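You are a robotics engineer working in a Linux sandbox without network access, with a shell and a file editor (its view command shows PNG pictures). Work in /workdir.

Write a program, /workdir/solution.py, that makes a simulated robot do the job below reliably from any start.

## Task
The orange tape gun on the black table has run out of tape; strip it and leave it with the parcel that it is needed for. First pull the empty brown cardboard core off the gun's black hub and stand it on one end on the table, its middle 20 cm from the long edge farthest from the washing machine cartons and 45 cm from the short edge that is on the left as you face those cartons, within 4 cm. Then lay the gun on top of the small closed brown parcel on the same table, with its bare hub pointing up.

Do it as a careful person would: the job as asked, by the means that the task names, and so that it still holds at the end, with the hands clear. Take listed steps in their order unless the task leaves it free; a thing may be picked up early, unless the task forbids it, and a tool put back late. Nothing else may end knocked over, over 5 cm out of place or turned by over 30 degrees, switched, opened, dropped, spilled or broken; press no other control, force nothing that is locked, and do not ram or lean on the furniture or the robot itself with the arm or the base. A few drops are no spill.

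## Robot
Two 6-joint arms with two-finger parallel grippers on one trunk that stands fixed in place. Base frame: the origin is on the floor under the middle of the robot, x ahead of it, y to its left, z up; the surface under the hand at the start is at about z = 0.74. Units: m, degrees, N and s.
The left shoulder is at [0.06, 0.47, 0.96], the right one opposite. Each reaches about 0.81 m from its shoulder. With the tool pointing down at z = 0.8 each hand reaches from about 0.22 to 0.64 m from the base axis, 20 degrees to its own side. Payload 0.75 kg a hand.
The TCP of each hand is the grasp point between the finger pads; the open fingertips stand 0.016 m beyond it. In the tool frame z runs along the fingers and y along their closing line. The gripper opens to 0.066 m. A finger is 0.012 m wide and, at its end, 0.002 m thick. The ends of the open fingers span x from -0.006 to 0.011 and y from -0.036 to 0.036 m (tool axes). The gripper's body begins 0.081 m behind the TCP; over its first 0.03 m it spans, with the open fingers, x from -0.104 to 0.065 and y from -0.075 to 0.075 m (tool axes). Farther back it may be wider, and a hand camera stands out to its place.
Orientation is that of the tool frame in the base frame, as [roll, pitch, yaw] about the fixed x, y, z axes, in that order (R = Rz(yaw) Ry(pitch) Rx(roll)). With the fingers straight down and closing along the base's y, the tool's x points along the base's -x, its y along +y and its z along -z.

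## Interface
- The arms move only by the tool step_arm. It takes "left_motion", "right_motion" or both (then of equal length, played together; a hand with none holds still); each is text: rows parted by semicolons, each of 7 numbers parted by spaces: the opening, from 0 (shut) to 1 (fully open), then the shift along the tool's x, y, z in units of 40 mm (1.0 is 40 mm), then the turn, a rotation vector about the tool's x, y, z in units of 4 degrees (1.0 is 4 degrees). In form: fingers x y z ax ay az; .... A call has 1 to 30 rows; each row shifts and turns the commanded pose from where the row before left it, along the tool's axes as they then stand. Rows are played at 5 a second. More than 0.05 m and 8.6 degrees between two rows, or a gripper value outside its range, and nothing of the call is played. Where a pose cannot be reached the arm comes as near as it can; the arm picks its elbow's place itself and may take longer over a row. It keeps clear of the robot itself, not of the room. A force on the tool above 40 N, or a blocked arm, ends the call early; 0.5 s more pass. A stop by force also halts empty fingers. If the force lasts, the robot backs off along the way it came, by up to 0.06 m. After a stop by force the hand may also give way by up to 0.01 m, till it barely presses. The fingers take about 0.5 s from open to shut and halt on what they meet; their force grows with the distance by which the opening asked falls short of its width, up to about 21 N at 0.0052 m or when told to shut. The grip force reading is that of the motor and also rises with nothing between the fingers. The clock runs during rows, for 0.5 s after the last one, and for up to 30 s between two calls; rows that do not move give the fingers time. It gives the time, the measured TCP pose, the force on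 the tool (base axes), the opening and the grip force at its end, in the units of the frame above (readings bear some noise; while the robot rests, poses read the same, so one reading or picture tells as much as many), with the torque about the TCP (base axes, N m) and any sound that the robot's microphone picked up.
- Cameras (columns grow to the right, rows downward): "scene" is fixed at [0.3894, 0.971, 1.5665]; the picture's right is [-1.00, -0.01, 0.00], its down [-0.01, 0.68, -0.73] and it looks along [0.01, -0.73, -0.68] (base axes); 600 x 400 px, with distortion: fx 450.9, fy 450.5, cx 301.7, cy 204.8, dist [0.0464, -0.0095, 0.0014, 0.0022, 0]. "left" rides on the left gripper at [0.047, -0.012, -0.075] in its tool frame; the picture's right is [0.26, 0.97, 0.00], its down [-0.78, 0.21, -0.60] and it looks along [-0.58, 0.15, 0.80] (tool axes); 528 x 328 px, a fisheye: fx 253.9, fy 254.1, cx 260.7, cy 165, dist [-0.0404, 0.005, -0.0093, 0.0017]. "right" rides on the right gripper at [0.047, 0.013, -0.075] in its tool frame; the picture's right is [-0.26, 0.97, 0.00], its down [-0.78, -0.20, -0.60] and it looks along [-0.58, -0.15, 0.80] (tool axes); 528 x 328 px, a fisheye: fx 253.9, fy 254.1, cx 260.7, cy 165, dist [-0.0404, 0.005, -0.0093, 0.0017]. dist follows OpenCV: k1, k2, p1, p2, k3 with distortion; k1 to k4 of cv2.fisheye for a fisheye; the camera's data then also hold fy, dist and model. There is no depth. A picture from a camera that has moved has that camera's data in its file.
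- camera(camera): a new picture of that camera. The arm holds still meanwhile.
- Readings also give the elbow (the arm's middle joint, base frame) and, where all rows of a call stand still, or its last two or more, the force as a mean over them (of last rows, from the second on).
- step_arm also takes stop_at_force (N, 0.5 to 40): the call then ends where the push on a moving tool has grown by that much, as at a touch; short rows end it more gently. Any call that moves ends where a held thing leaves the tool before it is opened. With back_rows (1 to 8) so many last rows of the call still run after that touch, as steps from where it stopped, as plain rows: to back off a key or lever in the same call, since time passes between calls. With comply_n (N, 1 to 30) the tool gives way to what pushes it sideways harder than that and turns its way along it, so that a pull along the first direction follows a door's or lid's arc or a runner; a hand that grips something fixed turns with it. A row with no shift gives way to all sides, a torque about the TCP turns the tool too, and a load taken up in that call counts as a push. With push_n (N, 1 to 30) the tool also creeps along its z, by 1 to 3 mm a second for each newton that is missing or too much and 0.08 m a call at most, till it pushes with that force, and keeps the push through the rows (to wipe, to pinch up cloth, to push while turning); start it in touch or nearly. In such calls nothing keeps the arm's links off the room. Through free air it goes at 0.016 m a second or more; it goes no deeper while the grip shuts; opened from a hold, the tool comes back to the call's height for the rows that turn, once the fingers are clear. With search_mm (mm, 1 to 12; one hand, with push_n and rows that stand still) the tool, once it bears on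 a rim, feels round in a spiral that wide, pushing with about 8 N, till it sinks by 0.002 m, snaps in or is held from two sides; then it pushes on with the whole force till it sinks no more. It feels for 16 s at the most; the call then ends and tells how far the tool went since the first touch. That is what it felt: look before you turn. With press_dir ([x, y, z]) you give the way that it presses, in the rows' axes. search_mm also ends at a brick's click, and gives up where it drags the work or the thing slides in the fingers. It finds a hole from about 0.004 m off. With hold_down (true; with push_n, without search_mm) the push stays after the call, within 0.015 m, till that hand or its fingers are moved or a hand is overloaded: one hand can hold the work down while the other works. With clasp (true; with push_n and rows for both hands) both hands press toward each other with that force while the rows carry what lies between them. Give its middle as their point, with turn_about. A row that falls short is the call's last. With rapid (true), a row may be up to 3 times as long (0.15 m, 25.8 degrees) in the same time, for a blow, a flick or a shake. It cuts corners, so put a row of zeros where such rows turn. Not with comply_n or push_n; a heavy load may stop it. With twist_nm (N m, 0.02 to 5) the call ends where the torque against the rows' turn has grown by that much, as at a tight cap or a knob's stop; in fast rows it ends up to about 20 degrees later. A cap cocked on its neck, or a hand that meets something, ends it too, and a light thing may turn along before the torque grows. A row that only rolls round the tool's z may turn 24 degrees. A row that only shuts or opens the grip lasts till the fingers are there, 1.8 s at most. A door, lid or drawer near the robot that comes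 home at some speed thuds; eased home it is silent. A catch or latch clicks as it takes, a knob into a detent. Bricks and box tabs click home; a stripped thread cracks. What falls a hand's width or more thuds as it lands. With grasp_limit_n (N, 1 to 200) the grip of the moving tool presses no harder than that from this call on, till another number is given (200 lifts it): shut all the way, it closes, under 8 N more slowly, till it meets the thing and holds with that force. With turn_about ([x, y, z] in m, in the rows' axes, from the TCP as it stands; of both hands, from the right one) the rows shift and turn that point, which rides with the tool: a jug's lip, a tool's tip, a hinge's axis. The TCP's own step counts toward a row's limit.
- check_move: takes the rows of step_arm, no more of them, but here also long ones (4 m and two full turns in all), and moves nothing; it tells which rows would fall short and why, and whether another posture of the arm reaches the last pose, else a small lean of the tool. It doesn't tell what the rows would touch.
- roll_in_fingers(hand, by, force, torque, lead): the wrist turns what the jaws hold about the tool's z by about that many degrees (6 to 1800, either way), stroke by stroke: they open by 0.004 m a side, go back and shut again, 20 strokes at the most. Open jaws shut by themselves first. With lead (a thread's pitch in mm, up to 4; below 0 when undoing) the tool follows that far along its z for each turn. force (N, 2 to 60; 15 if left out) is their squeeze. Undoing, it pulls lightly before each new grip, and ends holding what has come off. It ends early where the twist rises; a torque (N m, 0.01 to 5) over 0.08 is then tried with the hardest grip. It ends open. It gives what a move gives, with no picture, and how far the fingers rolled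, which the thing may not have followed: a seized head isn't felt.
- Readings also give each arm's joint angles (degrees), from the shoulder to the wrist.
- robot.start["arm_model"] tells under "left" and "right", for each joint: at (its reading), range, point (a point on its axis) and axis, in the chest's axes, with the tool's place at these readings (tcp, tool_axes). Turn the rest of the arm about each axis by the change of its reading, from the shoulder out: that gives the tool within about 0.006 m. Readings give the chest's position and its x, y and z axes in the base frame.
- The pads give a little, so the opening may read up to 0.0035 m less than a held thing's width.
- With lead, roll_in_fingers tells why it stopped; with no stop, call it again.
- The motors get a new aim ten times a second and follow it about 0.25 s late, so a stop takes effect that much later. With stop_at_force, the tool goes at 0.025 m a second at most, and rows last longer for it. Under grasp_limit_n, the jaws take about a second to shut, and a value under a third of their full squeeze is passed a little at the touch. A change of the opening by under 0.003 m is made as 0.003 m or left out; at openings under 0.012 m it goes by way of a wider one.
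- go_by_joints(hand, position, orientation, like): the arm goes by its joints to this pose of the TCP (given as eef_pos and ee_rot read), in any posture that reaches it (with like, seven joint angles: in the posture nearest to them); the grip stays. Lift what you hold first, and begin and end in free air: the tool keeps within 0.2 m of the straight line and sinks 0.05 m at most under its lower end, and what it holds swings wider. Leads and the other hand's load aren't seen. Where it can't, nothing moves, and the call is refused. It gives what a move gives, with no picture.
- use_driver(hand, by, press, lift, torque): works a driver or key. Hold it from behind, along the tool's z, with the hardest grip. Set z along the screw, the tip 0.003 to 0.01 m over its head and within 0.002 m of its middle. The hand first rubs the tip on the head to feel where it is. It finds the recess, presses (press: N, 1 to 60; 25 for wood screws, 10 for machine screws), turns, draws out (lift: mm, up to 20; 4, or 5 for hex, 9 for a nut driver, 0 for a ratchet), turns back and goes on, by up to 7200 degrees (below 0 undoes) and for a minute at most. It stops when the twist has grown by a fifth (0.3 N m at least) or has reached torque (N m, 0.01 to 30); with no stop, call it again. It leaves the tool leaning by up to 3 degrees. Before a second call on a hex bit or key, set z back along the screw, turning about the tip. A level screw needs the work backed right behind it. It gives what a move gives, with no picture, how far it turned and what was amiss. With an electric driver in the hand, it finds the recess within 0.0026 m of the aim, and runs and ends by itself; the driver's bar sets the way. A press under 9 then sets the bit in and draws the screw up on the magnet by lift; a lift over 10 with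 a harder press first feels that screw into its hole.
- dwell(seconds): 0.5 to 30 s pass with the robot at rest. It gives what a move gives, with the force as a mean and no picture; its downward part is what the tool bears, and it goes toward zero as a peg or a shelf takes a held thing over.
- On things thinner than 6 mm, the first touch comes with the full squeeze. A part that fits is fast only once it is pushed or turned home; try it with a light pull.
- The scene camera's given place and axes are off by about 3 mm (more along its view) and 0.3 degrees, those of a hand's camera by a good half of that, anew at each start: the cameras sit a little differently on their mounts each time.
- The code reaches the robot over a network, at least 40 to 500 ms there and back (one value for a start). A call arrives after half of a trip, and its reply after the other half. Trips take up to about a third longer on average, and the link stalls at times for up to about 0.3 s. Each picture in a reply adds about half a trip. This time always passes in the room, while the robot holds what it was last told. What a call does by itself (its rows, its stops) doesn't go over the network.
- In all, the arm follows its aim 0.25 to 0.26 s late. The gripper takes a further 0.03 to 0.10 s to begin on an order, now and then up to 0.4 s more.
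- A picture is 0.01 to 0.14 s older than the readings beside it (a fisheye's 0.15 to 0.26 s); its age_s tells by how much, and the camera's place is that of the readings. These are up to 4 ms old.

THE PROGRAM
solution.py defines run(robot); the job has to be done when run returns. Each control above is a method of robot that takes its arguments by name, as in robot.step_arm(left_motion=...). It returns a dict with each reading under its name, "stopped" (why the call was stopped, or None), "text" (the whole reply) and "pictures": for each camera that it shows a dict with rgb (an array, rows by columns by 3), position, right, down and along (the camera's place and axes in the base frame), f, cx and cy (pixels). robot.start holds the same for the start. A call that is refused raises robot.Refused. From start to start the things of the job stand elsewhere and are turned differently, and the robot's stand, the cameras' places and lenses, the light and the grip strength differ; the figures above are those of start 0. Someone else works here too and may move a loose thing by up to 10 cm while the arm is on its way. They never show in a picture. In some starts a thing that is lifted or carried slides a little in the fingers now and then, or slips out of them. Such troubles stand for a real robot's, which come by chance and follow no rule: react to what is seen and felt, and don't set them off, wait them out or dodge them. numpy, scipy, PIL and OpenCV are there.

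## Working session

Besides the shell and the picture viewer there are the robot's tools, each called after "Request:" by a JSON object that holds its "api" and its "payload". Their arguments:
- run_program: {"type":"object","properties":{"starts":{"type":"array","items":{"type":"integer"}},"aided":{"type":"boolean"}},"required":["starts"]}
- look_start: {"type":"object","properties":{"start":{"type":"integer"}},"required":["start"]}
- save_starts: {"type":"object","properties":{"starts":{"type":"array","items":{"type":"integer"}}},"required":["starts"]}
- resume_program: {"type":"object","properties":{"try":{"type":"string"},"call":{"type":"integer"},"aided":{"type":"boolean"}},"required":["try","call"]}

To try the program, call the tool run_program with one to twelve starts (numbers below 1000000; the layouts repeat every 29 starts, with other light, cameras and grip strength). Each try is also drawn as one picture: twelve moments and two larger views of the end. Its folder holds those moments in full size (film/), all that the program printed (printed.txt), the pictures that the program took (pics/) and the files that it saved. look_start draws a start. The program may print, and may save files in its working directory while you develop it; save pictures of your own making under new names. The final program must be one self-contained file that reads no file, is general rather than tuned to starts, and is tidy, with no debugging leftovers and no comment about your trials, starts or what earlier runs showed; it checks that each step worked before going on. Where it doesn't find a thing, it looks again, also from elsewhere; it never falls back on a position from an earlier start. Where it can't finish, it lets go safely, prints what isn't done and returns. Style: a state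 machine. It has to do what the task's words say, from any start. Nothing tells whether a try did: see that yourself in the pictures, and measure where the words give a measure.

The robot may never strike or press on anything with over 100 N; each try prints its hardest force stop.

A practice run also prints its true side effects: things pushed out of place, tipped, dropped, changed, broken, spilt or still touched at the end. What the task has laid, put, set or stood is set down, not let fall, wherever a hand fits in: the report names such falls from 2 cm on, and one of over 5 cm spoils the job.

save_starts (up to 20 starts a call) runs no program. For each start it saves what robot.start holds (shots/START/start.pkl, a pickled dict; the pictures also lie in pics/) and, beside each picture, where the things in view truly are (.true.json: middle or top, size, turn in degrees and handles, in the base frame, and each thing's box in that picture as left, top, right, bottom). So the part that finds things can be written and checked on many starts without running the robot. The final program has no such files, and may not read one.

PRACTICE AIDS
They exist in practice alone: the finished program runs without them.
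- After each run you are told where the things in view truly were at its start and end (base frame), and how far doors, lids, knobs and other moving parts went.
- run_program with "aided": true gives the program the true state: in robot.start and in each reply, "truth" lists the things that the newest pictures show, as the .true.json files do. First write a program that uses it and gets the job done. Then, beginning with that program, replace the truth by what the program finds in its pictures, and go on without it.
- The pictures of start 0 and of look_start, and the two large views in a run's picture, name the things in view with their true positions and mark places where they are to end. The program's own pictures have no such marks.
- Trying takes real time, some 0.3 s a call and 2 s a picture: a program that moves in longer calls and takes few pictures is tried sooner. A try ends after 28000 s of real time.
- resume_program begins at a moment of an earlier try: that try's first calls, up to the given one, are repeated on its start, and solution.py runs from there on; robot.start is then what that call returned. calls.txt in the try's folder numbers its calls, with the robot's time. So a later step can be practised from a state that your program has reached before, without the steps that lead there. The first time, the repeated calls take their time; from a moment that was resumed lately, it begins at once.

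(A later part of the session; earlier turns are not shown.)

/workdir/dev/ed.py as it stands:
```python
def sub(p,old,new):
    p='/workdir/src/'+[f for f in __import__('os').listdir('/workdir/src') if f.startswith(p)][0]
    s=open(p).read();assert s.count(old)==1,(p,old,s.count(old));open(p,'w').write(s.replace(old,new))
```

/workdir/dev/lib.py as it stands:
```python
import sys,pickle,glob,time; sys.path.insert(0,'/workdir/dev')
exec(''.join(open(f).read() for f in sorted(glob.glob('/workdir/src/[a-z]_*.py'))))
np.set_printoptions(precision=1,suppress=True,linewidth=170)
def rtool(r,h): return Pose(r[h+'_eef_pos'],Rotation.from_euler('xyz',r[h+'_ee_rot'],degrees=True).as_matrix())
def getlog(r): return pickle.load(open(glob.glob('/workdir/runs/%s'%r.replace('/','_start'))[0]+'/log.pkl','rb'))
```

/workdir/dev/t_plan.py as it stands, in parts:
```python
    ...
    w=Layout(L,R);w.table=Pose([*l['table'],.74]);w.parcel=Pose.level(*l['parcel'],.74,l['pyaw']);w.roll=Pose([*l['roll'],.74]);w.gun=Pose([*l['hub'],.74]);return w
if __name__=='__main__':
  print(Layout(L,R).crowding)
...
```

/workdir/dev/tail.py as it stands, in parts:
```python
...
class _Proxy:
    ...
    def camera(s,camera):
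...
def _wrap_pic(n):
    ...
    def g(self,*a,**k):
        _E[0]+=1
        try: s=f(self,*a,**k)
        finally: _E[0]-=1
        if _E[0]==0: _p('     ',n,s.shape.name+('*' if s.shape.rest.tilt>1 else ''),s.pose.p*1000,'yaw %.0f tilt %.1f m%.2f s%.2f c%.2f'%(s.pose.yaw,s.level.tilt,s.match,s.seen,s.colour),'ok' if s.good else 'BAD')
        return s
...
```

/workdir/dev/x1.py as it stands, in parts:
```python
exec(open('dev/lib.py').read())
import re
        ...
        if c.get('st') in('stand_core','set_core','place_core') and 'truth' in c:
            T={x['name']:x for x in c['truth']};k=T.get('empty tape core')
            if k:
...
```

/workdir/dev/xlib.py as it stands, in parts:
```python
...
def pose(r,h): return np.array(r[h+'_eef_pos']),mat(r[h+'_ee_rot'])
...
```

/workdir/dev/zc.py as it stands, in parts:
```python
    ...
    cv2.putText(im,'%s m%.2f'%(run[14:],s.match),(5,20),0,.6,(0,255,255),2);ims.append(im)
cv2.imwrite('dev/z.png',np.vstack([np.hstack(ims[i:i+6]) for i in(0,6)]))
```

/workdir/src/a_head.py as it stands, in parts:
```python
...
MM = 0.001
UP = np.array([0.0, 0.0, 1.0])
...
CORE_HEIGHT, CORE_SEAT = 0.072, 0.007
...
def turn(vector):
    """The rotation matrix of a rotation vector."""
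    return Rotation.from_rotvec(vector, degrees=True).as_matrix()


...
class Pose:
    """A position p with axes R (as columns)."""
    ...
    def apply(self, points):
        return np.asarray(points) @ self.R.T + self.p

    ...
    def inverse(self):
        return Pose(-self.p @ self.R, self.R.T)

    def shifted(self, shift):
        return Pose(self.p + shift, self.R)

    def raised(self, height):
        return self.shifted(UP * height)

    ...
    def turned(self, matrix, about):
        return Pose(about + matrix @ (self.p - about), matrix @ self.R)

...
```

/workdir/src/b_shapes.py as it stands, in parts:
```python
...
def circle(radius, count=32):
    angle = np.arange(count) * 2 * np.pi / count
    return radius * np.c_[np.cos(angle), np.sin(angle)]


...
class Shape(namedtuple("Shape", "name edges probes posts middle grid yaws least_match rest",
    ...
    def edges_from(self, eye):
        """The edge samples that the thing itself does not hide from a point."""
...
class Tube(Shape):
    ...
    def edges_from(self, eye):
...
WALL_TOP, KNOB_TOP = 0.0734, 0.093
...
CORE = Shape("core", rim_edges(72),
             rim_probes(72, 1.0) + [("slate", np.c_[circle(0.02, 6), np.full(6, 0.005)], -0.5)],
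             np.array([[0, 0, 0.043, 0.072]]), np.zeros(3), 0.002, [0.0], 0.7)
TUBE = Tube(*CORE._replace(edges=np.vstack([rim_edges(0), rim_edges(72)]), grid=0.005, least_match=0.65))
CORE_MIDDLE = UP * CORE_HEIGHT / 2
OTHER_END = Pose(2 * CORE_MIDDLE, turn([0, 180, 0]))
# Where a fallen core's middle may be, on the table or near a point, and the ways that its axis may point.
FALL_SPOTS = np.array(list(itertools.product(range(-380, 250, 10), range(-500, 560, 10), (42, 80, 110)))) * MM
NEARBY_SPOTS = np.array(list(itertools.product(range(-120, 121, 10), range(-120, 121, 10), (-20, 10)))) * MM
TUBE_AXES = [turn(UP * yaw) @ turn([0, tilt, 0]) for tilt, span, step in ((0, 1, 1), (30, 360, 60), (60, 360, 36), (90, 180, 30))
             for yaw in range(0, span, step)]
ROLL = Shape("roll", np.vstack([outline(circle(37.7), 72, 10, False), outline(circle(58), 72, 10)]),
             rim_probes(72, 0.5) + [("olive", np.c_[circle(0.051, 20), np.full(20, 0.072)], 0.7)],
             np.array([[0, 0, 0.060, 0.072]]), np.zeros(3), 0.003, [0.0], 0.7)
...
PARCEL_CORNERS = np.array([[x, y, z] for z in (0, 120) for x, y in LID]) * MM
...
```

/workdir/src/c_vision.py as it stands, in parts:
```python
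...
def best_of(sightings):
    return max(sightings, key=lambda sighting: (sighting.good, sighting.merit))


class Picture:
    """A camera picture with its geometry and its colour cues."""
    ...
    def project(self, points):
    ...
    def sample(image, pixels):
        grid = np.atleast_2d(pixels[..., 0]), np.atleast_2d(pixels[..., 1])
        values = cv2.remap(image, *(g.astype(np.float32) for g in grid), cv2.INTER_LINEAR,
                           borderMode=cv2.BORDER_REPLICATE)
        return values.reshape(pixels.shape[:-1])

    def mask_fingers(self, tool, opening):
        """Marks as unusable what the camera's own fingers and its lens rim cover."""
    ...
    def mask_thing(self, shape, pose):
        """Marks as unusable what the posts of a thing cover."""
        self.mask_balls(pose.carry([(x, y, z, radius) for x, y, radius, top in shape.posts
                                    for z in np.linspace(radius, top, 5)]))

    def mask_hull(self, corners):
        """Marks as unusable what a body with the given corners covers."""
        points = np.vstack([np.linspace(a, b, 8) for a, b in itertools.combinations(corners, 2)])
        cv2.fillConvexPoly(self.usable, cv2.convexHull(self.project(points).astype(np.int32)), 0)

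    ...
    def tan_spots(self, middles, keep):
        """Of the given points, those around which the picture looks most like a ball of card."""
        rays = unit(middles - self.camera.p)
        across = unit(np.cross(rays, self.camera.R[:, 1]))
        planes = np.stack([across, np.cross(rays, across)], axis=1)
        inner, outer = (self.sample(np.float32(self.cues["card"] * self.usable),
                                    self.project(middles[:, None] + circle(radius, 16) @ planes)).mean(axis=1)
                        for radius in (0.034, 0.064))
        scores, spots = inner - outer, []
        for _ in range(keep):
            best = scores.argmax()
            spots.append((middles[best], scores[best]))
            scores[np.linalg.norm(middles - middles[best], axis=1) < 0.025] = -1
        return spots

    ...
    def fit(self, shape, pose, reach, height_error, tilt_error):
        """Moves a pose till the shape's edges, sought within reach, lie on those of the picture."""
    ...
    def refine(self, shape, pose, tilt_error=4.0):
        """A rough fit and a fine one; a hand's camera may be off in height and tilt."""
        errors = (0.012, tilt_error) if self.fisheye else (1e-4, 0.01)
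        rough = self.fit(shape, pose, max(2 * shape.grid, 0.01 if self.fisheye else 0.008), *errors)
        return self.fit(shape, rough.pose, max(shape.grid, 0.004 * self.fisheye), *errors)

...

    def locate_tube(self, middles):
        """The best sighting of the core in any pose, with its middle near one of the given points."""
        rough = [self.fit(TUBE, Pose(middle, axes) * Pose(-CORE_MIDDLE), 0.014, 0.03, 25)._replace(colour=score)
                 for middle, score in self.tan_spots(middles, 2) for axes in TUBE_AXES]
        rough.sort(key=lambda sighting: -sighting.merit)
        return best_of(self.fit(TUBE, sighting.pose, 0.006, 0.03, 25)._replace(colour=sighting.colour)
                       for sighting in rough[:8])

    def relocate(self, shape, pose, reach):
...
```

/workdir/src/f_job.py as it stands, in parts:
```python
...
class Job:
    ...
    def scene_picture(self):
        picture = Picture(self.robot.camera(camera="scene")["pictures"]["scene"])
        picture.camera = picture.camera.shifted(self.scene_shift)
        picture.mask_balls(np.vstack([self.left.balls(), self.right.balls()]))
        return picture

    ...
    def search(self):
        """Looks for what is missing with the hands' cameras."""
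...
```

```bash
cd /workdir; cp -r src dev/src_020; cat > /tmp/e.py <<'E'
exec(open('dev/ed.py').read())
sub('b','''# Where a fallen core's middle may be, on the table or near a point, and the ways that its axis may point.
FALL_SPOTS = np.array(list(itertools.product(range(-380, 250, 10), range(-500, 560, 10), (42, 80, 110)))) * MM
NEARBY_SPOTS = np.array(list(itertools.product(range(-120, 121, 10), range(-120, 121, 10), (-20, 10)))) * MM
TUBE_AXES = [turn(UP * yaw) @ turn([0, tilt, 0]) for tilt, span, step in ((0, 1, 1), (30, 360, 60), (60, 360, 36), (90, 180, 30))
             for yaw in range(0, span, step)]
''','''# Where a fallen core's middle may be, on the table or on the gun, and the ways that its axis may point.
TABLE_SPOTS = np.array(list(itertools.product(range(-380, 381, 10), range(-570, 571, 10), [42]))) * MM
GUN_SPOTS = np.array(list(itertools.product(range(-60, 131, 10), range(-130, 61, 10), (80, 110)))) * MM
TUBE_AXES = [turn(UP * yaw) @ turn([0, tilt, 0])
             for tilt, span, step in ((0, 1, 1), (30, 360, 60), (60, 360, 36), (90, 180, 30))
             for yaw in range(0, span, step)]
''')
sub('c','''        inner, outer = (self.sample(np.float32(self.cues["card"] * self.usable),
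                                    self.project(middles[:, None] + circle(radius, 16) @ planes)).mean(axis=1)
                        for radius in (0.034, 0.064))
''','''        card = np.float32(np.where(self.usable, self.cues["card"], 0.4))
        inner, outer = (self.sample(card, self.project(middles[:, None] + circle(radius, 16) @ planes)).mean(axis=1)
                        for radius in (0.034, 0.064))
''')
sub('c','''    def locate_tube(self, middles):
        """The best sighting of the core in any pose, with its middle near one of the given points."""
        rough = [self.fit(TUBE, Pose(middle, axes) * Pose(-CORE_MIDDLE), 0.014, 0.03, 25)._replace(colour=score)
                 for middle, score in self.tan_spots(middles, 2) for axes in TUBE_AXES]
        rough.sort(key=lambda sighting: -sighting.merit)
        return best_of(self.fit(TUBE, sighting.pose, 0.006, 0.03, 25)._replace(colour=sighting.colour)
                       for sighting in rough[:8])
''','''    def locate_tube(self, table, gun, near, reach):
        """The best sighting of the core in any pose, on the table or the gun, within reach of near."""
        spots = np.vstack([table.apply(TABLE_SPOTS), gun.apply(GUN_SPOTS)])
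        spots = spots[np.hypot(*(spots - near)[:, :2].T) < reach]
        guesses = [Pose(middle, axes) * Pose(-CORE_MIDDLE) for middle in self.tan_spots(spots, 2) for axes in TUBE_AXES]
        guesses += [pose for pose, _ in self.search(CORE, [*near[:2], table.p[2]], reach, CORE.yaws, keep=3)]
        guesses += [gun.raised(seat) for seat in np.arange(CORE_SEAT, KNOB_TOP, 0.012)]
        rough = sorted((self.fit(TUBE, pose, 0.014, 0.03, 25) for pose in guesses), key=lambda found: -found.merit)
        return best_of(self.fit(TUBE, sighting.pose, 0.006, 0.03, 25) for sighting in rough[:10])
''')
sub('c','''            spots.append((middles[best], scores[best]))
''','''            spots.append(middles[best])
''')
E
python3 /tmp/e.py
cat > dev/t_tube.py <<'E'
exec(open('dev/lib.py').read())
def pic_of(c):
    cam=c['cam'];p=Picture(c['pictures'][cam])
    if cam=='scene': p.camera=p.camera.shifted(c['shift']);return p
    t=rtool(c['state'],cam);L=c['lean'][cam];t=Pose(t.p,L@t.R)
    p.camera=p.camera.turned(L,t.p).shifted(-t.R@c['mount'][cam]);p.mask_fingers(t,c['state'][cam+'_width']);return p
def draw(p,s,col):
    im=np.ascontiguousarray(p.data['rgb'][:,:,::-1]);im=(255*(im/255.)**.75).astype(np.uint8)
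    e=s.shape.edges_from(s.pose.inverse().apply(p.camera.p))
    for u in p.project(s.pose.apply(e[:,:3])): cv2.circle(im,tuple(int(x*4) for x in u),4,col,-1,shift=2)
    return cv2.resize(im,(528,328))
def one(r,i,c):
        p=pic_of(c);T={t['name']:t for t in c['truth']};t=T.get('empty tape core')
        par=Pose(*c['layout']['parcel']);roll=Pose(*c['layout']['roll']);tab=Pose(*c['layout']['table']);gun=Pose(*c['layout']['gun'])
        p.mask_thing(ROLL,roll)
        p.mask_hull(par.apply(PARCEL_CORNERS))
        t0=time.time()
        s=p.locate_tube(tab,gun,p.camera.p,0.3);m=s.pose.apply(CORE_MIDDLE)
        tl=min(s.pose.tilt,180-s.pose.tilt)
        err=np.linalg.norm(m-t['centre']) if t else 9
        print(r,i,c['st'],c['cam'],'m%.2f s%.2f'%(s.match,s.seen),('ok ' if err<.025 else 'WRONG') if s.good else 'BAD','tilt %.0f'%tl,*([t['tilt'],(m-t['centre'])*1000,'z %.0f'%(1000*t['centre'][2]-776),'d %.0f'%(1000*np.hypot(*(p.camera.p-t['centre'])[:2]))] if t else []),'%.1fs'%(time.time()-t0))
        im=draw(p,s,(0,255,0) if s.good else (0,0,255));cv2.putText(im,'%s:%d'%(r,i),(5,20),0,0.6,(0,255,255),2);return im
if __name__=='__main__':
  ims=[]
  for a in sys.argv[1:]:
    r,sel=a.split(':');log=getlog(r)
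    for i in ([i for i,c in enumerate(log) if i and c['st'] in sel.split('+') and c['cam']!='scene'] if sel[0].isalpha() else map(int,sel.split(','))):
        ims.append(one(r,i,log[i]))
  ims=ims[:12]
  while len(ims)%3: ims.append(ims[0]*0)
  cv2.imwrite('dev/z.png',np.vstack([np.hstack(ims[i:i+3]) for i in range(0,len(ims),3)]))
E
python3 dev/t_tube.py 020/5:search 020/10:search 020/14:search+pick_core 020/19:search+pick_core 019/14:search+pick_core 019/19:search+pick_core 019/5:search+pick_core 019/10:search
```

```text
020/5 13 search left m0.28 s0.03 BAD tilt 3 18 [-142.6  482.7  -58.6] z 57 d 509 1.5s
020/5 14 search left m0.91 s0.36 ok  tilt 20 18 [-11.   -1.5   4.8] z 57 d 237 2.1s
020/5 15 search left m0.93 s0.62 ok  tilt 16 18 [-6.2 -7.6  2.8] z 57 d 122 2.0s
020/10 13 search right m0.64 s0.55 BAD tilt 21 0 [ 0.4 12.7  0.2] z 11 d 91 1.4s
020/10 14 search left m0.89 s0.41 ok  tilt 1 0 [1.8 2.  2.9] z 11 d 286 1.3s
020/10 15 search left m0.80 s0.56 ok  tilt 0 0 [-1.5 -1.7  3.3] z 11 d 123 1.5s
020/10 16 search left m0.75 s0.41 WRONG tilt 30 0 [ 13.4 -28.2 -23.3] z 11 d 137 1.9s
020/10 17 search left m0.19 s0.04 BAD tilt 3 0 [ 64.  266.2 -11.8] z 11 d 329 1.3s
020/10 18 search left m0.36 s0.08 BAD tilt 11 0 [225.5 696.  -17.4] z 11 d 460 1.2s
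020/10 19 search right m0.74 s0.29 ok  tilt 34 0 [11.9 17.9 11.6] z 11 d 207 1.8s
020/10 20 search right m0.70 s0.60 ok  tilt 1 0 [-4.7  0.4  3.5] z 11 d 119 1.4s
020/10 29 search right m0.71 s0.61 ok  tilt 10 0 [ 1.5  6.3 -4. ] z 36 d 94 2.0s
020/10 30 search left m0.98 s0.39 ok  tilt 2 0 [-2.7  7.5 -2.7] z 36 d 293 1.4s
020/10 31 search left m0.84 s0.55 ok  tilt 1 0 [-4.9  2.1 -0.4] z 36 d 131 2.1s
020/10 32 search left m0.81 s0.37 WRONG tilt 20 0 [  8.9 -27.9 -37.2] z 36 d 140 1.5s
020/10 33 search left m0.93 s0.10 BAD tilt 66 0 [312.8 278.7 -16.2] z 36 d 330 1.8s
020/10 34 search left m0.24 s0.08 BAD tilt 12 0 [210.  699.8 -44. ] z 36 d 465 1.7s
020/10 35 search right m0.76 s0.24 ok  tilt 3 0 [-5.7 -2.3 10.7] z 36 d 208 1.6s
020/10 36 search right m0.79 s0.68 ok  tilt 2 0 [-8.7  3.2  1.9] z 36 d 128 2.3s
020/14 13 search left m0.98 s0.65 ok  tilt 1 0 [-0.7 -0.4  3.3] z 0 d 39 1.1s
020/14 14 pick_core left m0.91 s0.71 ok  tilt 1 0 [-1.5 -4.7  1.9] z 0 d 72 1.4s
020/14 16 pick_core left m0.88 s0.57 ok  tilt 1 0 [-2.6 -6.   1.9] z 0 d 69 1.4s
020/19 13 search right m0.68 s0.14 BAD tilt 29 0 [ 124.6 -470.7    2.3] z 0 d 525 1.0s
020/19 14 search left m0.43 s0.20 BAD tilt 25 0 [-98.4 -90.1  53.2] z 0 d 286 1.1s
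020/19 15 search left m0.72 s0.61 ok  tilt 1 0 [ 0.1 -5.9  6.5] z 0 d 215 1.5s
020/19 16 pick_core left m0.87 s0.66 ok  tilt 1 0 [0.6 0.2 1.2] z 0 d 61 1.3s
020/19 18 pick_core left m0.85 s0.44 ok  tilt 1 0 [-0.1  1.  -0.6] z 0 d 55 1.3s
019/14 13 search left m1.00 s0.13 BAD tilt 84 90 [ 1.  -1.5  4.6] z 7 d 211 1.4s
019/14 14 search left m0.74 s0.54 ok  tilt 89 90 [-7.2 -4.4 -0.9] z 7 d 192 2.2s
019/14 15 search left m1.00 s0.39 ok  tilt 90 90 [ 0.4 -3.6 -2.9] z 7 d 68 1.4s
019/14 16 search left m0.74 s0.20 BAD tilt 32 90 [278.2 155.6  17.1] z 7 d 168 1.2s
019/14 17 search left m0.90 s0.70 ok  tilt 88 90 [ 12.3  14.4 -14.8] z 7 d 320 1.6s
019/14 18 pick_core left m1.00 s0.21 BAD tilt 86 90 [ -5.    5.3 -14.4] z 7 d 149 1.1s
019/14 20 pick_core left m0.93 s0.37 ok  tilt 86 90 [ -5.4   2.4 -13. ] z 7 d 106 1.3s
019/14 23 search left m0.83 s0.32 ok  tilt 90 90 [-0.1 -0.9  0.7] z 6 d 167 1.5s
019/14 24 search left m0.93 s0.25 ok  tilt 88 90 [-12.6  -9.9   4.7] z 6 d 256 1.5s
019/14 25 search left m0.74 s0.57 ok  tilt 89 90 [-4.9 -1.6 -4.2] z 6 d 138 1.8s
019/14 26 search left m0.70 s0.19 BAD tilt 33 90 [295.6  44.5  17.7] z 6 d 73 2.1s
019/14 27 search left m0.97 s0.75 ok  tilt 87 90 [  7.9  14.1 -11.1] z 6 d 211 1.6s
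019/14 28 pick_core left m0.43 s0.24 BAD tilt 89 90 [-4.7 23.   9.3] z 6 d 161 2.2s
019/14 30 pick_core left m0.93 s0.29 ok  tilt 85 90 [-1.3 -4.3 -3.7] z 6 d 127 1.8s
019/14 31 pick_core left m0.94 s0.35 ok  tilt 85 90 [-10.9   0.8  -3.8] z 6 d 135 1.4s
019/14 33 search left m0.94 s0.37 ok  tilt 90 90 [-0.1 -4.1 -3.4] z 6 d 103 1.5s
019/14 34 search left m0.67 s0.52 ok  tilt 88 90 [-12.3  -8.5  -3.6] z 6 d 257 1.7s
019/14 35 search left m0.74 s0.41 ok  tilt 89 90 [-7.3 -6.6 -3.5] z 6 d 171 1.5s
019/14 36 search left m0.73 s0.20 BAD tilt 33 90 [370.4   6.3  15.9] z 6 d 128 1.6s
019/14 37 search left m0.97 s0.32 ok  tilt 87 90 [  6.8   9.6 -12.7] z 6 d 156 2.7s
019/14 38 search right m0.76 s0.18 BAD tilt 2 90 [ 177.5 -543.2   18.4] z 6 d 468 2.6s
019/14 39 search right m0.60 s0.40 BAD tilt 89 90 [-7.5 -0.8  1.7] z 6 d 273 2.0s
019/14 40 search right m0.73 s0.19 BAD tilt 40 90 [ 176.5 -536.3   11.8] z 6 d 345 2.1s
019/14 41 search right m0.43 s0.09 BAD tilt 19 90 [ 194.1 -553.2    5.3] z 6 d 538 1.0s
019/14 42 search right m0.99 s0.10 BAD tilt 32 90 [ 175.3 -575.5    3.1] z 6 d 667 1.3s
019/14 44 search left m0.93 s0.36 ok  tilt 90 90 [ 0.2 -4.  -2.8] z 6 d 103 1.7s
019/14 45 search left m0.76 s0.58 ok  tilt 89 90 [-12.2  -6.7  -5.3] z 6 d 259 1.8s
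019/14 46 search left m0.70 s0.39 ok  tilt 89 90 [-7.1 -5.9 -3.8] z 6 d 171 2.0s
019/14 47 search left m0.73 s0.20 BAD tilt 33 90 [368.9   5.8  18. ] z 6 d 126 1.3s
019/14 48 search left m0.92 s0.29 ok  tilt 87 90 [  6.5   8.7 -13.9] z 6 d 154 1.4s
019/14 49 search right m0.74 s0.16 BAD tilt 0 90 [ 187.7 -546.3    6.7] z 6 d 477 1.5s
019/14 50 search right m0.68 s0.49 ok  tilt 89 90 [-5.5  3.2 -2.5] z 6 d 274 1.6s
019/14 51 search right m0.84 s0.14 BAD tilt 40 90 [ 185.7 -545.4   -3.3] z 6 d 344 1.6s
019/14 52 search right m0.48 s0.09 BAD tilt 35 90 [ 182.1 -573.     6.9] z 6 d 540 0.9s
019/14 53 search right m0.85 s0.14 BAD tilt 2 90 [ 186.7 -583.5   -4.1] z 6 d 664 1.2s
019/14 55 search left m0.95 s0.37 ok  tilt 90 90 [ 0.1 -3.9 -2.4] z 6 d 103 1.6s
019/14 56 search left m0.72 s0.56 ok  tilt 88 90 [-11.9  -7.4  -4.1] z 6 d 258 1.5s
019/14 57 search left m0.67 s0.38 ok  tilt 89 90 [-7.4 -6.4 -3.3] z 6 d 171 1.6s
019/14 58 search left m0.81 s0.12 BAD tilt 90 90 [377.6   9.6   3. ] z 6 d 127 0.7s
019/14 59 search left m0.95 s0.32 ok  tilt 87 90 [  6.2   8.4 -11.4] z 6 d 152 1.4s
019/14 60 search right m0.73 s0.17 BAD tilt 1 90 [ 186.8 -545.3    6.9] z 6 d 476 1.4s
019/14 61 search right m0.61 s0.40 BAD tilt 89 90 [-7.6 -0.4  1.7] z 6 d 272 1.6s
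019/14 62 search right m0.88 s0.12 BAD tilt 39 90 [ 184.  -542.4    1.6] z 6 d 344 1.4s
019/14 63 search right m0.84 s0.11 BAD tilt 24 90 [ 192.8 -554.1    5.9] z 6 d 539 1.1s
019/14 64 search right m0.94 s0.15 BAD tilt 0 90 [ 177.  -585.7   12.8] z 6 d 665 1.0s
019/14 66 search left m0.96 s0.37 ok  tilt 90 90 [-0.8 -4.7 -0.8] z 6 d 105 1.4s
019/14 67 search left m0.68 s0.53 ok  tilt 88 90 [-12.7  -8.7  -2.7] z 6 d 257 1.4s
019/14 68 search left m0.71 s0.41 ok  tilt 89 90 [-7.5 -6.1 -3.4] z 6 d 169 1.4s
019/14 69 search left m0.92 s0.15 BAD tilt 40 90 [378.1   7.    2.8] z 6 d 128 1.1s
019/14 70 search left m0.96 s0.31 ok  tilt 88 90 [  6.3   8.  -11.3] z 6 d 152 1.2s
019/14 71 search right m0.72 s0.17 BAD tilt 1 90 [ 183.  -544.8   12.1] z 6 d 475 1.3s
019/14 72 search right m0.61 s0.41 BAD tilt 89 90 [-8.1 -1.3  3.5] z 6 d 273 1.4s
019/14 73 search right m0.82 s0.13 BAD tilt 22 90 [ 182.9 -535.7   28.3] z 6 d 344 1.3s
019/14 74 search right m0.50 s0.08 BAD tilt 19 90 [ 195.1 -553.     3.7] z 6 d 539 0.9s
019/14 75 search right m0.93 s0.09 BAD tilt 46 90 [ 171.2 -574.7    7.4] z 6 d 666 1.0s
019/14 77 search left m0.92 s0.36 ok  tilt 90 90 [-0.5 -4.9 -1.2] z 6 d 106 1.4s
019/14 78 search left m0.68 s0.52 ok  tilt 88 90 [-13.3  -8.5  -2.3] z 6 d 259 1.5s
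019/14 79 search left m0.70 s0.41 ok  tilt 89 90 [-8.  -7.3 -1.4] z 6 d 171 1.4s
019/14 80 search left m0.79 s0.12 BAD tilt 90 90 [375.8   9.3   5.2] z 6 d 130 1.1s
019/14 81 search left m0.96 s0.33 ok  tilt 87 90 [  6.2   8.5 -10.7] z 6 d 153 1.2s
019/14 82 search right m0.74 s0.17 BAD tilt 2 90 [ 185.6 -545.2    8.4] z 6 d 476 1.2s
019/14 83 search right m0.65 s0.46 BAD tilt 89 90 [-6.   1.7 -0.8] z 6 d 270 1.4s
019/14 84 search right m0.75 s0.20 BAD tilt 37 90 [ 174.3 -532.5   18.4] z 6 d 344 1.3s
019/14 85 search right m0.70 s0.08 BAD tilt 16 90 [ 193.9 -554.     5.1] z 6 d 541 0.8s
019/14 86 search right m0.86 s0.13 BAD tilt 12 90 [ 191.  -583.1   -5.1] z 6 d 662 1.0s
019/14 88 search left m0.90 s0.35 ok  tilt 90 90 [-0.6 -4.5 -1.2] z 6 d 105 1.3s
019/14 89 search left m0.70 s0.54 ok  tilt 88 90 [-13.4  -8.6  -2.1] z 6 d 259 1.4s
019/14 90 search left m0.64 s0.37 BAD tilt 89 90 [-8.6 -6.8 -2.6] z 6 d 172 1.3s
019/14 91 search left m0.69 s0.19 BAD tilt 31 90 [369.4   6.   19.2] z 6 d 126 1.0s
019/14 92 search left m0.95 s0.31 ok  tilt 87 90 [  6.1   8.5 -10.9] z 6 d 154 1.2s
019/14 93 search right m0.72 s0.17 BAD tilt 2 90 [ 182.7 -544.7   11.8] z 6 d 477 1.2s
019/14 94 search right m0.66 s0.47 ok  tilt 89 90 [-5.9  2.9 -2. ] z 6 d 273 1.5s
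019/14 95 search right m0.67 s0.15 BAD tilt 38 90 [ 190.2 -543.2   -5. ] z 6 d 346 1.4s
019/14 96 search right m0.36 s0.07 BAD tilt 35 90 [ 181.4 -573.2    7.2] z 6 d 538 0.9s
019/14 97 search right m0.94 s0.17 BAD tilt 1 90 [ 177.4 -586.1   14.5] z 6 d 665 1.1s
019/14 99 search left m0.92 s0.36 ok  tilt 90 90 [-0.9 -4.4 -0.5] z 6 d 104 1.6s
019/14 100 search left m0.70 s0.54 ok  tilt 88 90 [-13.5  -8.9  -2.3] z 6 d 261 1.6s
019/14 101 search left m0.73 s0.42 ok  tilt 89 90 [-8.5 -7.3 -1.5] z 6 d 171 1.6s
019/14 102 search left m0.68 s0.19 BAD tilt 32 90 [372.    5.7  15.9] z 6 d 129 1.3s
019/14 103 search left m0.97 s0.33 ok  tilt 87 90 [  6.5   8.6 -10.6] z 6 d 154 1.2s
019/14 104 search right m0.75 s0.16 BAD tilt 0 90 [ 184.6 -545.3    9.7] z 6 d 478 1.5s
019/14 105 search right m0.61 s0.42 BAD tilt 89 90 [-7.1  0.4  1.2] z 6 d 273 1.7s
019/14 106 search right m0.95 s0.15 BAD tilt 7 90 [ 197.4 -539.5   12.4] z 6 d 343 1.4s
019/14 107 search right m0.42 s0.06 BAD tilt 19 90 [ 409.1 -797.4    4.4] z 6 d 541 1.1s
019/14 108 search right m0.85 s0.14 BAD tilt 4 90 [ 187.2 -583.6   -3.3] z 6 d 664 1.1s
019/14 110 search left m0.95 s0.37 ok  tilt 90 90 [-0.5 -4.9 -0.7] z 6 d 105 1.7s
019/14 111 search left m0.71 s0.55 ok  tilt 88 90 [-13.5  -8.7  -2.7] z 6 d 260 1.7s
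019/14 112 search left m0.74 s0.43 ok  tilt 89 90 [-8.4 -7.1 -2.1] z 6 d 171 1.5s
019/14 113 search left m0.71 s0.19 BAD tilt 32 90 [369.5   5.7  18.2] z 6 d 128 1.2s
019/14 114 search left m0.97 s0.32 ok  tilt 88 90 [  6.5   8.1 -10.8] z 6 d 154 1.4s
019/14 115 search right m0.74 s0.17 BAD tilt 1 90 [ 183.  -544.6   12.3] z 6 d 474 1.5s
019/14 116 search right m0.62 s0.42 BAD tilt 89 90 [-7.7  0.2  1.8] z 6 d 272 1.6s
019/14 117 search right m0.81 s0.10 BAD tilt 28 90 [ 192.  -549.6    2. ] z 6 d 344 0.9s
019/14 118 search right m0.41 s0.06 BAD tilt 43 90 [ 200.4 -551.6    5.1] z 6 d 539 0.5s
019/14 119 search right m0.91 s0.09 BAD tilt 42 90 [ 179.6 -572.8   -7.9] z 6 d 664 0.8s
019/14 121 search left m0.93 s0.36 ok  tilt 90 90 [-0.5 -4.6 -1.3] z 6 d 105 1.1s
019/14 122 search left m0.73 s0.57 ok  tilt 88 90 [-13.6  -8.7  -2.6] z 6 d 261 1.6s
019/14 123 search left m0.69 s0.39 ok  tilt 89 90 [-7.9 -7.2 -1.8] z 6 d 168 1.6s
019/14 124 search left m0.73 s0.19 BAD tilt 33 90 [372.2   6.2  14.2] z 6 d 128 1.2s
019/14 125 search left m0.92 s0.31 ok  tilt 87 90 [  6.5   9.1 -11. ] z 6 d 155 1.3s
019/14 126 search right m0.70 s0.17 BAD tilt 1 90 [ 184.2 -544.8   11. ] z 6 d 475 1.1s
019/14 127 search right m0.63 s0.45 BAD tilt 88 90 [-5.6  3.1 -1.8] z 6 d 273 0.9s
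019/14 128 search right m0.62 s0.18 BAD tilt 68 90 [ 192.7 -535.5   22.2] z 6 d 343 1.2s
019/14 129 search right m0.65 s0.09 BAD tilt 47 90 [ 194.9 -566.1   -4.7] z 6 d 539 1.1s
019/14 130 search right m0.92 s0.16 BAD tilt 3 90 [ 186.2 -584.5   -0.9] z 6 d 667 1.2s
019/19 13 search left m0.76 s0.29 ok  tilt 42 42 [-10.   -3.1   0.6] z 51 d 297 1.5s
019/19 14 search left m0.79 s0.35 ok  tilt 42 42 [-1.6 -0.9  1.2] z 51 d 136 1.7s
019/19 15 search left m0.76 s0.35 ok  tilt 43 42 [-5.9  3.8  2. ] z 51 d 146 1.5s
019/19 16 search left m0.23 s0.11 BAD tilt 7 42 [380.3 582.4 -50.4] z 51 d 335 1.2s
019/19 17 search left m0.19 s0.11 BAD tilt 41 42 [234.6 670.6 -47.9] z 51 d 471 0.7s
019/19 18 search right m1.00 s0.11 BAD tilt 44 42 [  2.1 -18.8  -3.1] z 51 d 203 1.4s
019/19 19 search right m0.85 s0.66 ok  tilt 42 42 [  4.  -18.6   0.9] z 51 d 128 1.7s
019/19 20 search right m0.92 s0.57 ok  tilt 43 42 [  0.8 -13.1  -0.3] z 51 d 37 1.7s
019/19 21 search right m0.66 s0.14 BAD tilt 5 42 [ 181.9 -399.   -39.9] z 51 d 226 1.1s
019/19 22 search right m0.60 s0.24 BAD tilt 34 42 [ 159.  -397.3  -27. ] z 51 d 355 1.4s
019/19 24 search left m0.74 s0.31 ok  tilt 42 42 [-9.9 -3.4  0.6] z 51 d 304 1.5s
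019/19 25 search left m0.79 s0.35 ok  tilt 42 42 [-1.6 -1.   1.1] z 51 d 135 1.6s
019/19 26 search left m0.82 s0.40 ok  tilt 43 42 [-6.1  3.8  2.3] z 51 d 146 1.3s
019/19 27 search left m0.20 s0.09 BAD tilt 11 42 [373.6 579.9 -46.8] z 51 d 335 1.1s
019/19 28 search left m0.19 s0.11 BAD tilt 39 42 [235.3 670.  -47.3] z 51 d 470 0.8s
019/19 29 search right m0.97 s0.14 BAD tilt 43 42 [  2.8 -16.4  -6.8] z 51 d 210 2.1s
019/19 30 search right m0.85 s0.66 ok  tilt 42 42 [  3.8 -18.   -0.8] z 51 d 128 2.5s
019/19 31 search right m0.92 s0.57 ok  tilt 43 42 [  0.7 -12.7  -1.1] z 51 d 34 2.0s
019/19 32 search right m0.57 s0.24 BAD tilt 31 42 [ 178.8 -379.7  -32.9] z 51 d 229 1.2s
019/19 33 search right m0.73 s0.16 BAD tilt 4 42 [ 182.2 -387.5  -30.1] z 51 d 356 0.9s
019/19 35 pick_core left m0.66 s0.23 BAD tilt 40 42 [-10.9  -2.7   8.9] z 51 d 339 0.8s
019/19 36 pick_core left m0.75 s0.24 ok  tilt 49 42 [ -8.9 -14.2  17.9] z 51 d 343 0.8s
019/19 38 search left m0.74 s0.28 ok  tilt 42 42 [-9.8 -2.5  2. ] z 51 d 301 0.8s
019/19 39 search left m0.79 s0.35 ok  tilt 42 42 [-1.9 -0.6  2.5] z 51 d 135 1.1s
019/19 40 search left m0.81 s0.45 ok  tilt 43 42 [-5.7  3.4  2.6] z 51 d 146 1.4s
019/19 41 search left m0.20 s0.11 BAD tilt 12 42 [374.4 572.8 -34.2] z 51 d 334 0.8s
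019/19 42 search left m0.20 s0.12 BAD tilt 42 42 [235.9 669.3 -48.3] z 51 d 471 0.4s
019/19 43 search right m0.99 s0.14 BAD tilt 43 42 [  1.7 -17.9  -3.9] z 51 d 209 0.8s
019/19 44 search right m0.84 s0.65 ok  tilt 42 42 [  3.8 -18.3  -0.7] z 51 d 126 1.1s
019/19 45 search right m0.92 s0.57 ok  tilt 43 42 [  0.5 -12.6  -1.2] z 51 d 34 0.8s
019/19 46 search right m0.73 s0.15 BAD tilt 2 42 [ 181.  -396.6  -32.4] z 51 d 226 0.7s
019/19 47 search right m0.59 s0.24 BAD tilt 34 42 [ 160.  -397.7  -27.9] z 51 d 359 0.7s
019/19 49 pick_core left m0.68 s0.24 WRONG tilt 50 42 [ -8.2 -16.3  18. ] z 51 d 340 1.1s
019/19 50 pick_core left m0.76 s0.24 WRONG tilt 50 42 [ -8.8 -14.9  18.5] z 51 d 344 0.8s
019/19 52 pick_core left m0.65 s0.25 ok  tilt 50 42 [ -2.2 -11.7  13.2] z 51 d 332 0.9s
019/19 53 pick_core left m0.80 s0.24 ok  tilt 50 42 [ -5.2 -14.5  14.2] z 51 d 336 0.9s
019/19 55 search left m0.74 s0.26 ok  tilt 41 42 [-9.4 -3.   3.3] z 51 d 301 1.1s
019/19 56 search left m0.81 s0.37 ok  tilt 42 42 [-1.8 -0.7  2.2] z 51 d 132 1.4s
019/19 57 search left m0.83 s0.43 ok  tilt 43 42 [-5.6  3.6  3.2] z 51 d 145 1.4s
019/19 58 search left m0.24 s0.12 BAD tilt 9 42 [373.8 573.7 -33.8] z 51 d 337 1.1s
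019/19 59 search left m0.20 s0.12 BAD tilt 41 42 [236.4 670.7 -48.7] z 51 d 470 0.7s
019/19 60 search right m0.99 s0.15 BAD tilt 44 42 [  2.  -18.1  -4.4] z 51 d 208 1.2s
019/19 61 search right m0.85 s0.65 ok  tilt 42 42 [  3.8 -18.5  -0.8] z 51 d 131 1.4s
019/19 62 search right m0.93 s0.57 ok  tilt 43 42 [  1.1 -13.   -1.1] z 51 d 34 1.3s
019/19 63 search right m0.59 s0.23 BAD tilt 30 42 [ 178.6 -379.4  -33. ] z 51 d 229 0.8s
019/19 64 search right m0.69 s0.16 BAD tilt 4 42 [ 184.8 -387.6  -34. ] z 51 d 356 0.8s
019/19 66 search left m0.72 s0.30 ok  tilt 42 42 [-9.7 -3.7  0.6] z 51 d 303 0.9s
019/19 67 search left m0.77 s0.34 ok  tilt 42 42 [-1.5 -0.9  1.6] z 51 d 135 0.8s
019/19 68 search left m0.76 s0.36 ok  tilt 42 42 [-5.4  3.7  2.9] z 51 d 145 0.7s
019/19 69 search left m0.23 s0.11 BAD tilt 16 42 [398.  581.4 -51.5] z 51 d 337 0.6s
019/19 70 search left m0.24 s0.02 BAD tilt 64 42 [132.7 260.7 -49.4] z 51 d 472 0.6s
019/19 71 search right m0.96 s0.13 BAD tilt 44 42 [  1.5 -18.2  -3.4] z 51 d 208 0.7s
019/19 72 search right m0.84 s0.65 ok  tilt 42 42 [  3.6 -18.4  -1. ] z 51 d 129 1.0s
019/19 73 search right m0.92 s0.57 ok  tilt 43 42 [  0.5 -12.4  -1.1] z 51 d 33 0.9s
019/19 74 search right m0.58 s0.24 BAD tilt 30 42 [ 178.2 -378.7  -31.5] z 51 d 228 0.8s
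019/19 75 search right m0.59 s0.24 BAD tilt 34 42 [ 157.9 -397.   -25.9] z 51 d 355 1.2s
019/19 77 search left m0.73 s0.30 ok  tilt 42 42 [-9.8 -2.9  0.2] z 51 d 304 1.3s
019/19 78 search left m0.78 s0.35 ok  tilt 42 42 [-1.7 -1.1  1.6] z 51 d 137 1.3s
019/19 79 search left m0.79 s0.36 ok  tilt 42 42 [-5.6  4.3  2.3] z 51 d 145 0.9s
019/19 80 search left m0.25 s0.11 BAD tilt 8 42 [366.7 575.8 -37.5] z 51 d 337 0.6s
019/19 81 search left m0.20 s0.12 BAD tilt 39 42 [236.4 669.1 -48.8] z 51 d 470 0.5s
019/19 82 search right m0.99 s0.15 BAD tilt 44 42 [  2.7 -16.6  -6.8] z 51 d 208 1.6s
019/19 83 search right m0.85 s0.65 ok  tilt 42 42 [  3.5 -18.4  -0.9] z 51 d 127 2.0s
019/19 84 search right m0.93 s0.56 ok  tilt 43 42 [  1.  -12.8  -1.1] z 51 d 33 1.3s
019/19 85 search right m0.57 s0.23 BAD tilt 31 42 [ 179.  -379.2  -31.7] z 51 d 225 1.1s
019/19 86 search right m0.59 s0.24 BAD tilt 34 42 [ 158.1 -397.1  -25.3] z 51 d 359 1.1s
019/19 88 pick_core left m0.67 s0.23 BAD tilt 40 42 [-11.3  -2.6   8. ] z 51 d 339 1.4s
019/19 89 pick_core left m0.77 s0.25 ok  tilt 49 42 [ -8.9 -12.4  16.8] z 51 d 343 1.3s
019/19 91 search left m0.73 s0.28 ok  tilt 42 42 [-9.9 -2.9  2. ] z 51 d 301 1.3s
019/19 92 search left m0.77 s0.34 ok  tilt 42 42 [-2.1 -0.6  1.5] z 51 d 135 1.2s
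019/19 93 search left m0.78 s0.37 ok  tilt 42 42 [-5.9  4.   2.2] z 51 d 148 0.7s
019/19 94 search left m0.24 s0.10 BAD tilt 9 42 [377.1 579.3 -46.5] z 51 d 333 1.2s
019/19 95 search left m0.19 s0.12 BAD tilt 39 42 [239.4 671.2 -47.7] z 51 d 471 0.7s
019/19 96 search right m0.99 s0.15 BAD tilt 45 42 [  2.6 -15.7  -8.6] z 51 d 209 1.3s
019/19 97 search right m0.85 s0.66 ok  tilt 42 42 [  3.9 -18.5  -0.8] z 51 d 130 1.5s
019/19 98 search right m0.90 s0.55 ok  tilt 43 42 [  0.6 -12.8  -1. ] z 51 d 35 1.4s
019/19 99 search right m0.71 s0.15 BAD tilt 4 42 [ 182.3 -402.7  -42.5] z 51 d 228 1.1s
019/19 100 search right m0.73 s0.15 BAD tilt 3 42 [ 181.3 -387.8  -30.6] z 51 d 356 1.0s
019/19 102 pick_core left m0.68 s0.23 BAD tilt 40 42 [-10.6  -2.1   8.5] z 51 d 338 1.4s
019/19 103 pick_core left m0.68 s0.21 BAD tilt 53 42 [ -2.  -10.8  11.4] z 51 d 340 1.4s
019/5 13 pick_core left m0.95 s0.60 ok  tilt 1 0 [-1.6 -1.9  0.7] z 0 d 49 1.6s
019/5 15 pick_core left m0.59 s0.10 BAD tilt 84 0 [ 112.9 -222.2   60.5] z 0 d 52 1.5s
```

```bash
cd /workdir; cat > /tmp/e.py <<'E'
exec(open('dev/ed.py').read())
sub('c','''        guesses = [Pose(middle, axes) * Pose(-CORE_MIDDLE) for middle in self.tan_spots(spots, 2) for axes in TUBE_AXES]
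        guesses += [pose for pose, _ in self.search(CORE, [*near[:2], table.p[2]], reach, CORE.yaws, keep=3)]
        guesses += [gun.raised(seat) for seat in np.arange(CORE_SEAT, KNOB_TOP, 0.012)]
        rough = sorted((self.fit(TUBE, pose, 0.014, 0.03, 25) for pose in guesses), key=lambda found: -found.merit)
        return best_of(self.fit(TUBE, sighting.pose, 0.006, 0.03, 25) for sighting in rough[:10])
''','''        fallen = [Pose(middle, axes) * Pose(-CORE_MIDDLE) for middle in self.tan_spots(spots, 2) for axes in TUBE_AXES]
        upright = [pose for pose, _ in self.search(CORE, [*near[:2], table.p[2]], reach, CORE.yaws, keep=3)]
        upright += [gun.raised(seat) for seat in np.arange(CORE_SEAT, KNOB_TOP, 0.012)]
        rough = [self.fit(TUBE, pose, 0.014, 0.03, 25) for pose in fallen + upright]
        rough.sort(key=lambda sighting: -sighting.merit)
        return best_of([self.fit(TUBE, sighting.pose, 0.006, 0.03, 25) for sighting in rough[:10]]
                       + [self.refine(CORE, pose) for pose in upright])
''')
E
python3 /tmp/e.py
python3 dev/t_tube.py 020/5:search 020/10:13,14,15,16,19,20,29,30,31,32,35,36 020/14:13,14 020/19:14,15,16 019/14:14,15,17,20 019/19:13,14,15,19,20 019/5:13,15 | cut -c1-110
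```

```text
020/5 13 search left m0.29 s0.05 BAD tilt 0 18 [-142.2  481.4  -59.1] z 57 d 509 0.7s
020/5 14 search left m0.91 s0.36 ok  tilt 20 18 [-11.   -1.5   4.8] z 57 d 237 1.7s
020/5 15 search left m0.93 s0.62 ok  tilt 16 18 [-6.2 -7.6  2.8] z 57 d 122 2.6s
020/10 13 search right m0.88 s0.88 ok  tilt 1 0 [-0.9  1.6  1.7] z 11 d 91 3.1s
020/10 14 search left m0.98 s0.52 ok  tilt 1 0 [ 2.7 -2.9 -2. ] z 11 d 286 2.8s
020/10 15 search left m0.93 s0.68 ok  tilt 0 0 [-0.8 -2.2  1.6] z 11 d 123 3.1s
020/10 16 search left m0.91 s0.48 ok  tilt 1 0 [ 1.8 -2.4 -1.4] z 11 d 137 1.6s
020/10 19 search right m0.91 s0.33 ok  tilt 1 0 [-2.7 -5.8 10.2] z 11 d 207 1.5s
020/10 20 search right m0.81 s0.81 ok  tilt 1 0 [-3.5 -1.3  0.1] z 11 d 119 1.9s
020/10 29 search right m0.89 s0.89 ok  tilt 2 0 [-3.7  3.7  0.5] z 36 d 94 1.9s
020/10 30 search left m0.99 s0.46 ok  tilt 2 0 [-4.1 10.9  0.4] z 36 d 293 1.7s
020/10 31 search left m0.92 s0.63 ok  tilt 0 0 [-5.   1.3  0.2] z 36 d 131 1.8s
020/10 32 search left m0.88 s0.47 ok  tilt 1 0 [-2.6  3.4  0.1] z 36 d 140 1.8s
020/10 35 search right m0.96 s0.28 WRONG tilt 0 0 [-11.3 -15.2  26.2] z 36 d 208 1.7s
020/10 36 search right m0.85 s0.85 ok  tilt 1 0 [-6.9  1.7 -0.7] z 36 d 128 2.0s
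020/14 13 search left m1.00 s1.00 ok  tilt 0 0 [-0.9 -1.   3.6] z 0 d 39 1.1s
020/14 14 pick_core left m0.98 s0.83 ok  tilt 1 0 [-2.1 -4.7  2.2] z 0 d 72 1.5s
020/19 14 search left m0.43 s0.20 BAD tilt 25 0 [-98.4 -90.1  53.2] z 0 d 286 1.2s
020/19 15 search left m0.77 s0.77 ok  tilt 1 0 [ 1.8 -6.3  3.5] z 0 d 215 1.7s
020/19 16 pick_core left m0.93 s0.73 ok  tilt 0 0 [-0.6  0.2  1.9] z 0 d 61 1.2s
019/14 14 search left m0.74 s0.54 ok  tilt 89 90 [-7.2 -4.4 -0.9] z 7 d 192 1.2s
019/14 15 search left m1.00 s0.39 ok  tilt 90 90 [ 0.4 -3.6 -2.9] z 7 d 68 1.8s
019/14 17 search left m0.90 s0.70 ok  tilt 88 90 [ 12.3  14.4 -14.8] z 7 d 320 1.5s
019/14 20 pick_core left m0.93 s0.37 ok  tilt 86 90 [ -5.4   2.4 -13. ] z 7 d 106 1.4s
019/19 13 search left m0.76 s0.29 ok  tilt 42 42 [-10.   -3.1   0.6] z 51 d 297 1.7s
019/19 14 search left m0.79 s0.35 ok  tilt 42 42 [-1.6 -0.9  1.2] z 51 d 136 1.6s
019/19 15 search left m0.76 s0.35 ok  tilt 43 42 [-5.9  3.8  2. ] z 51 d 146 1.6s
019/19 19 search right m0.85 s0.66 ok  tilt 42 42 [  4.  -18.6   0.9] z 51 d 128 2.0s
019/19 20 search right m0.92 s0.57 ok  tilt 43 42 [  0.8 -13.1  -0.3] z 51 d 37 1.7s
019/5 13 pick_core left m1.00 s0.81 ok  tilt 0 0 [-2.  -1.7  0.9] z 0 d 49 1.9s
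019/5 15 pick_core left m0.59 s0.10 BAD tilt 84 0 [ 112.9 -222.2   60.5] z 0 d 52 1.6s
```

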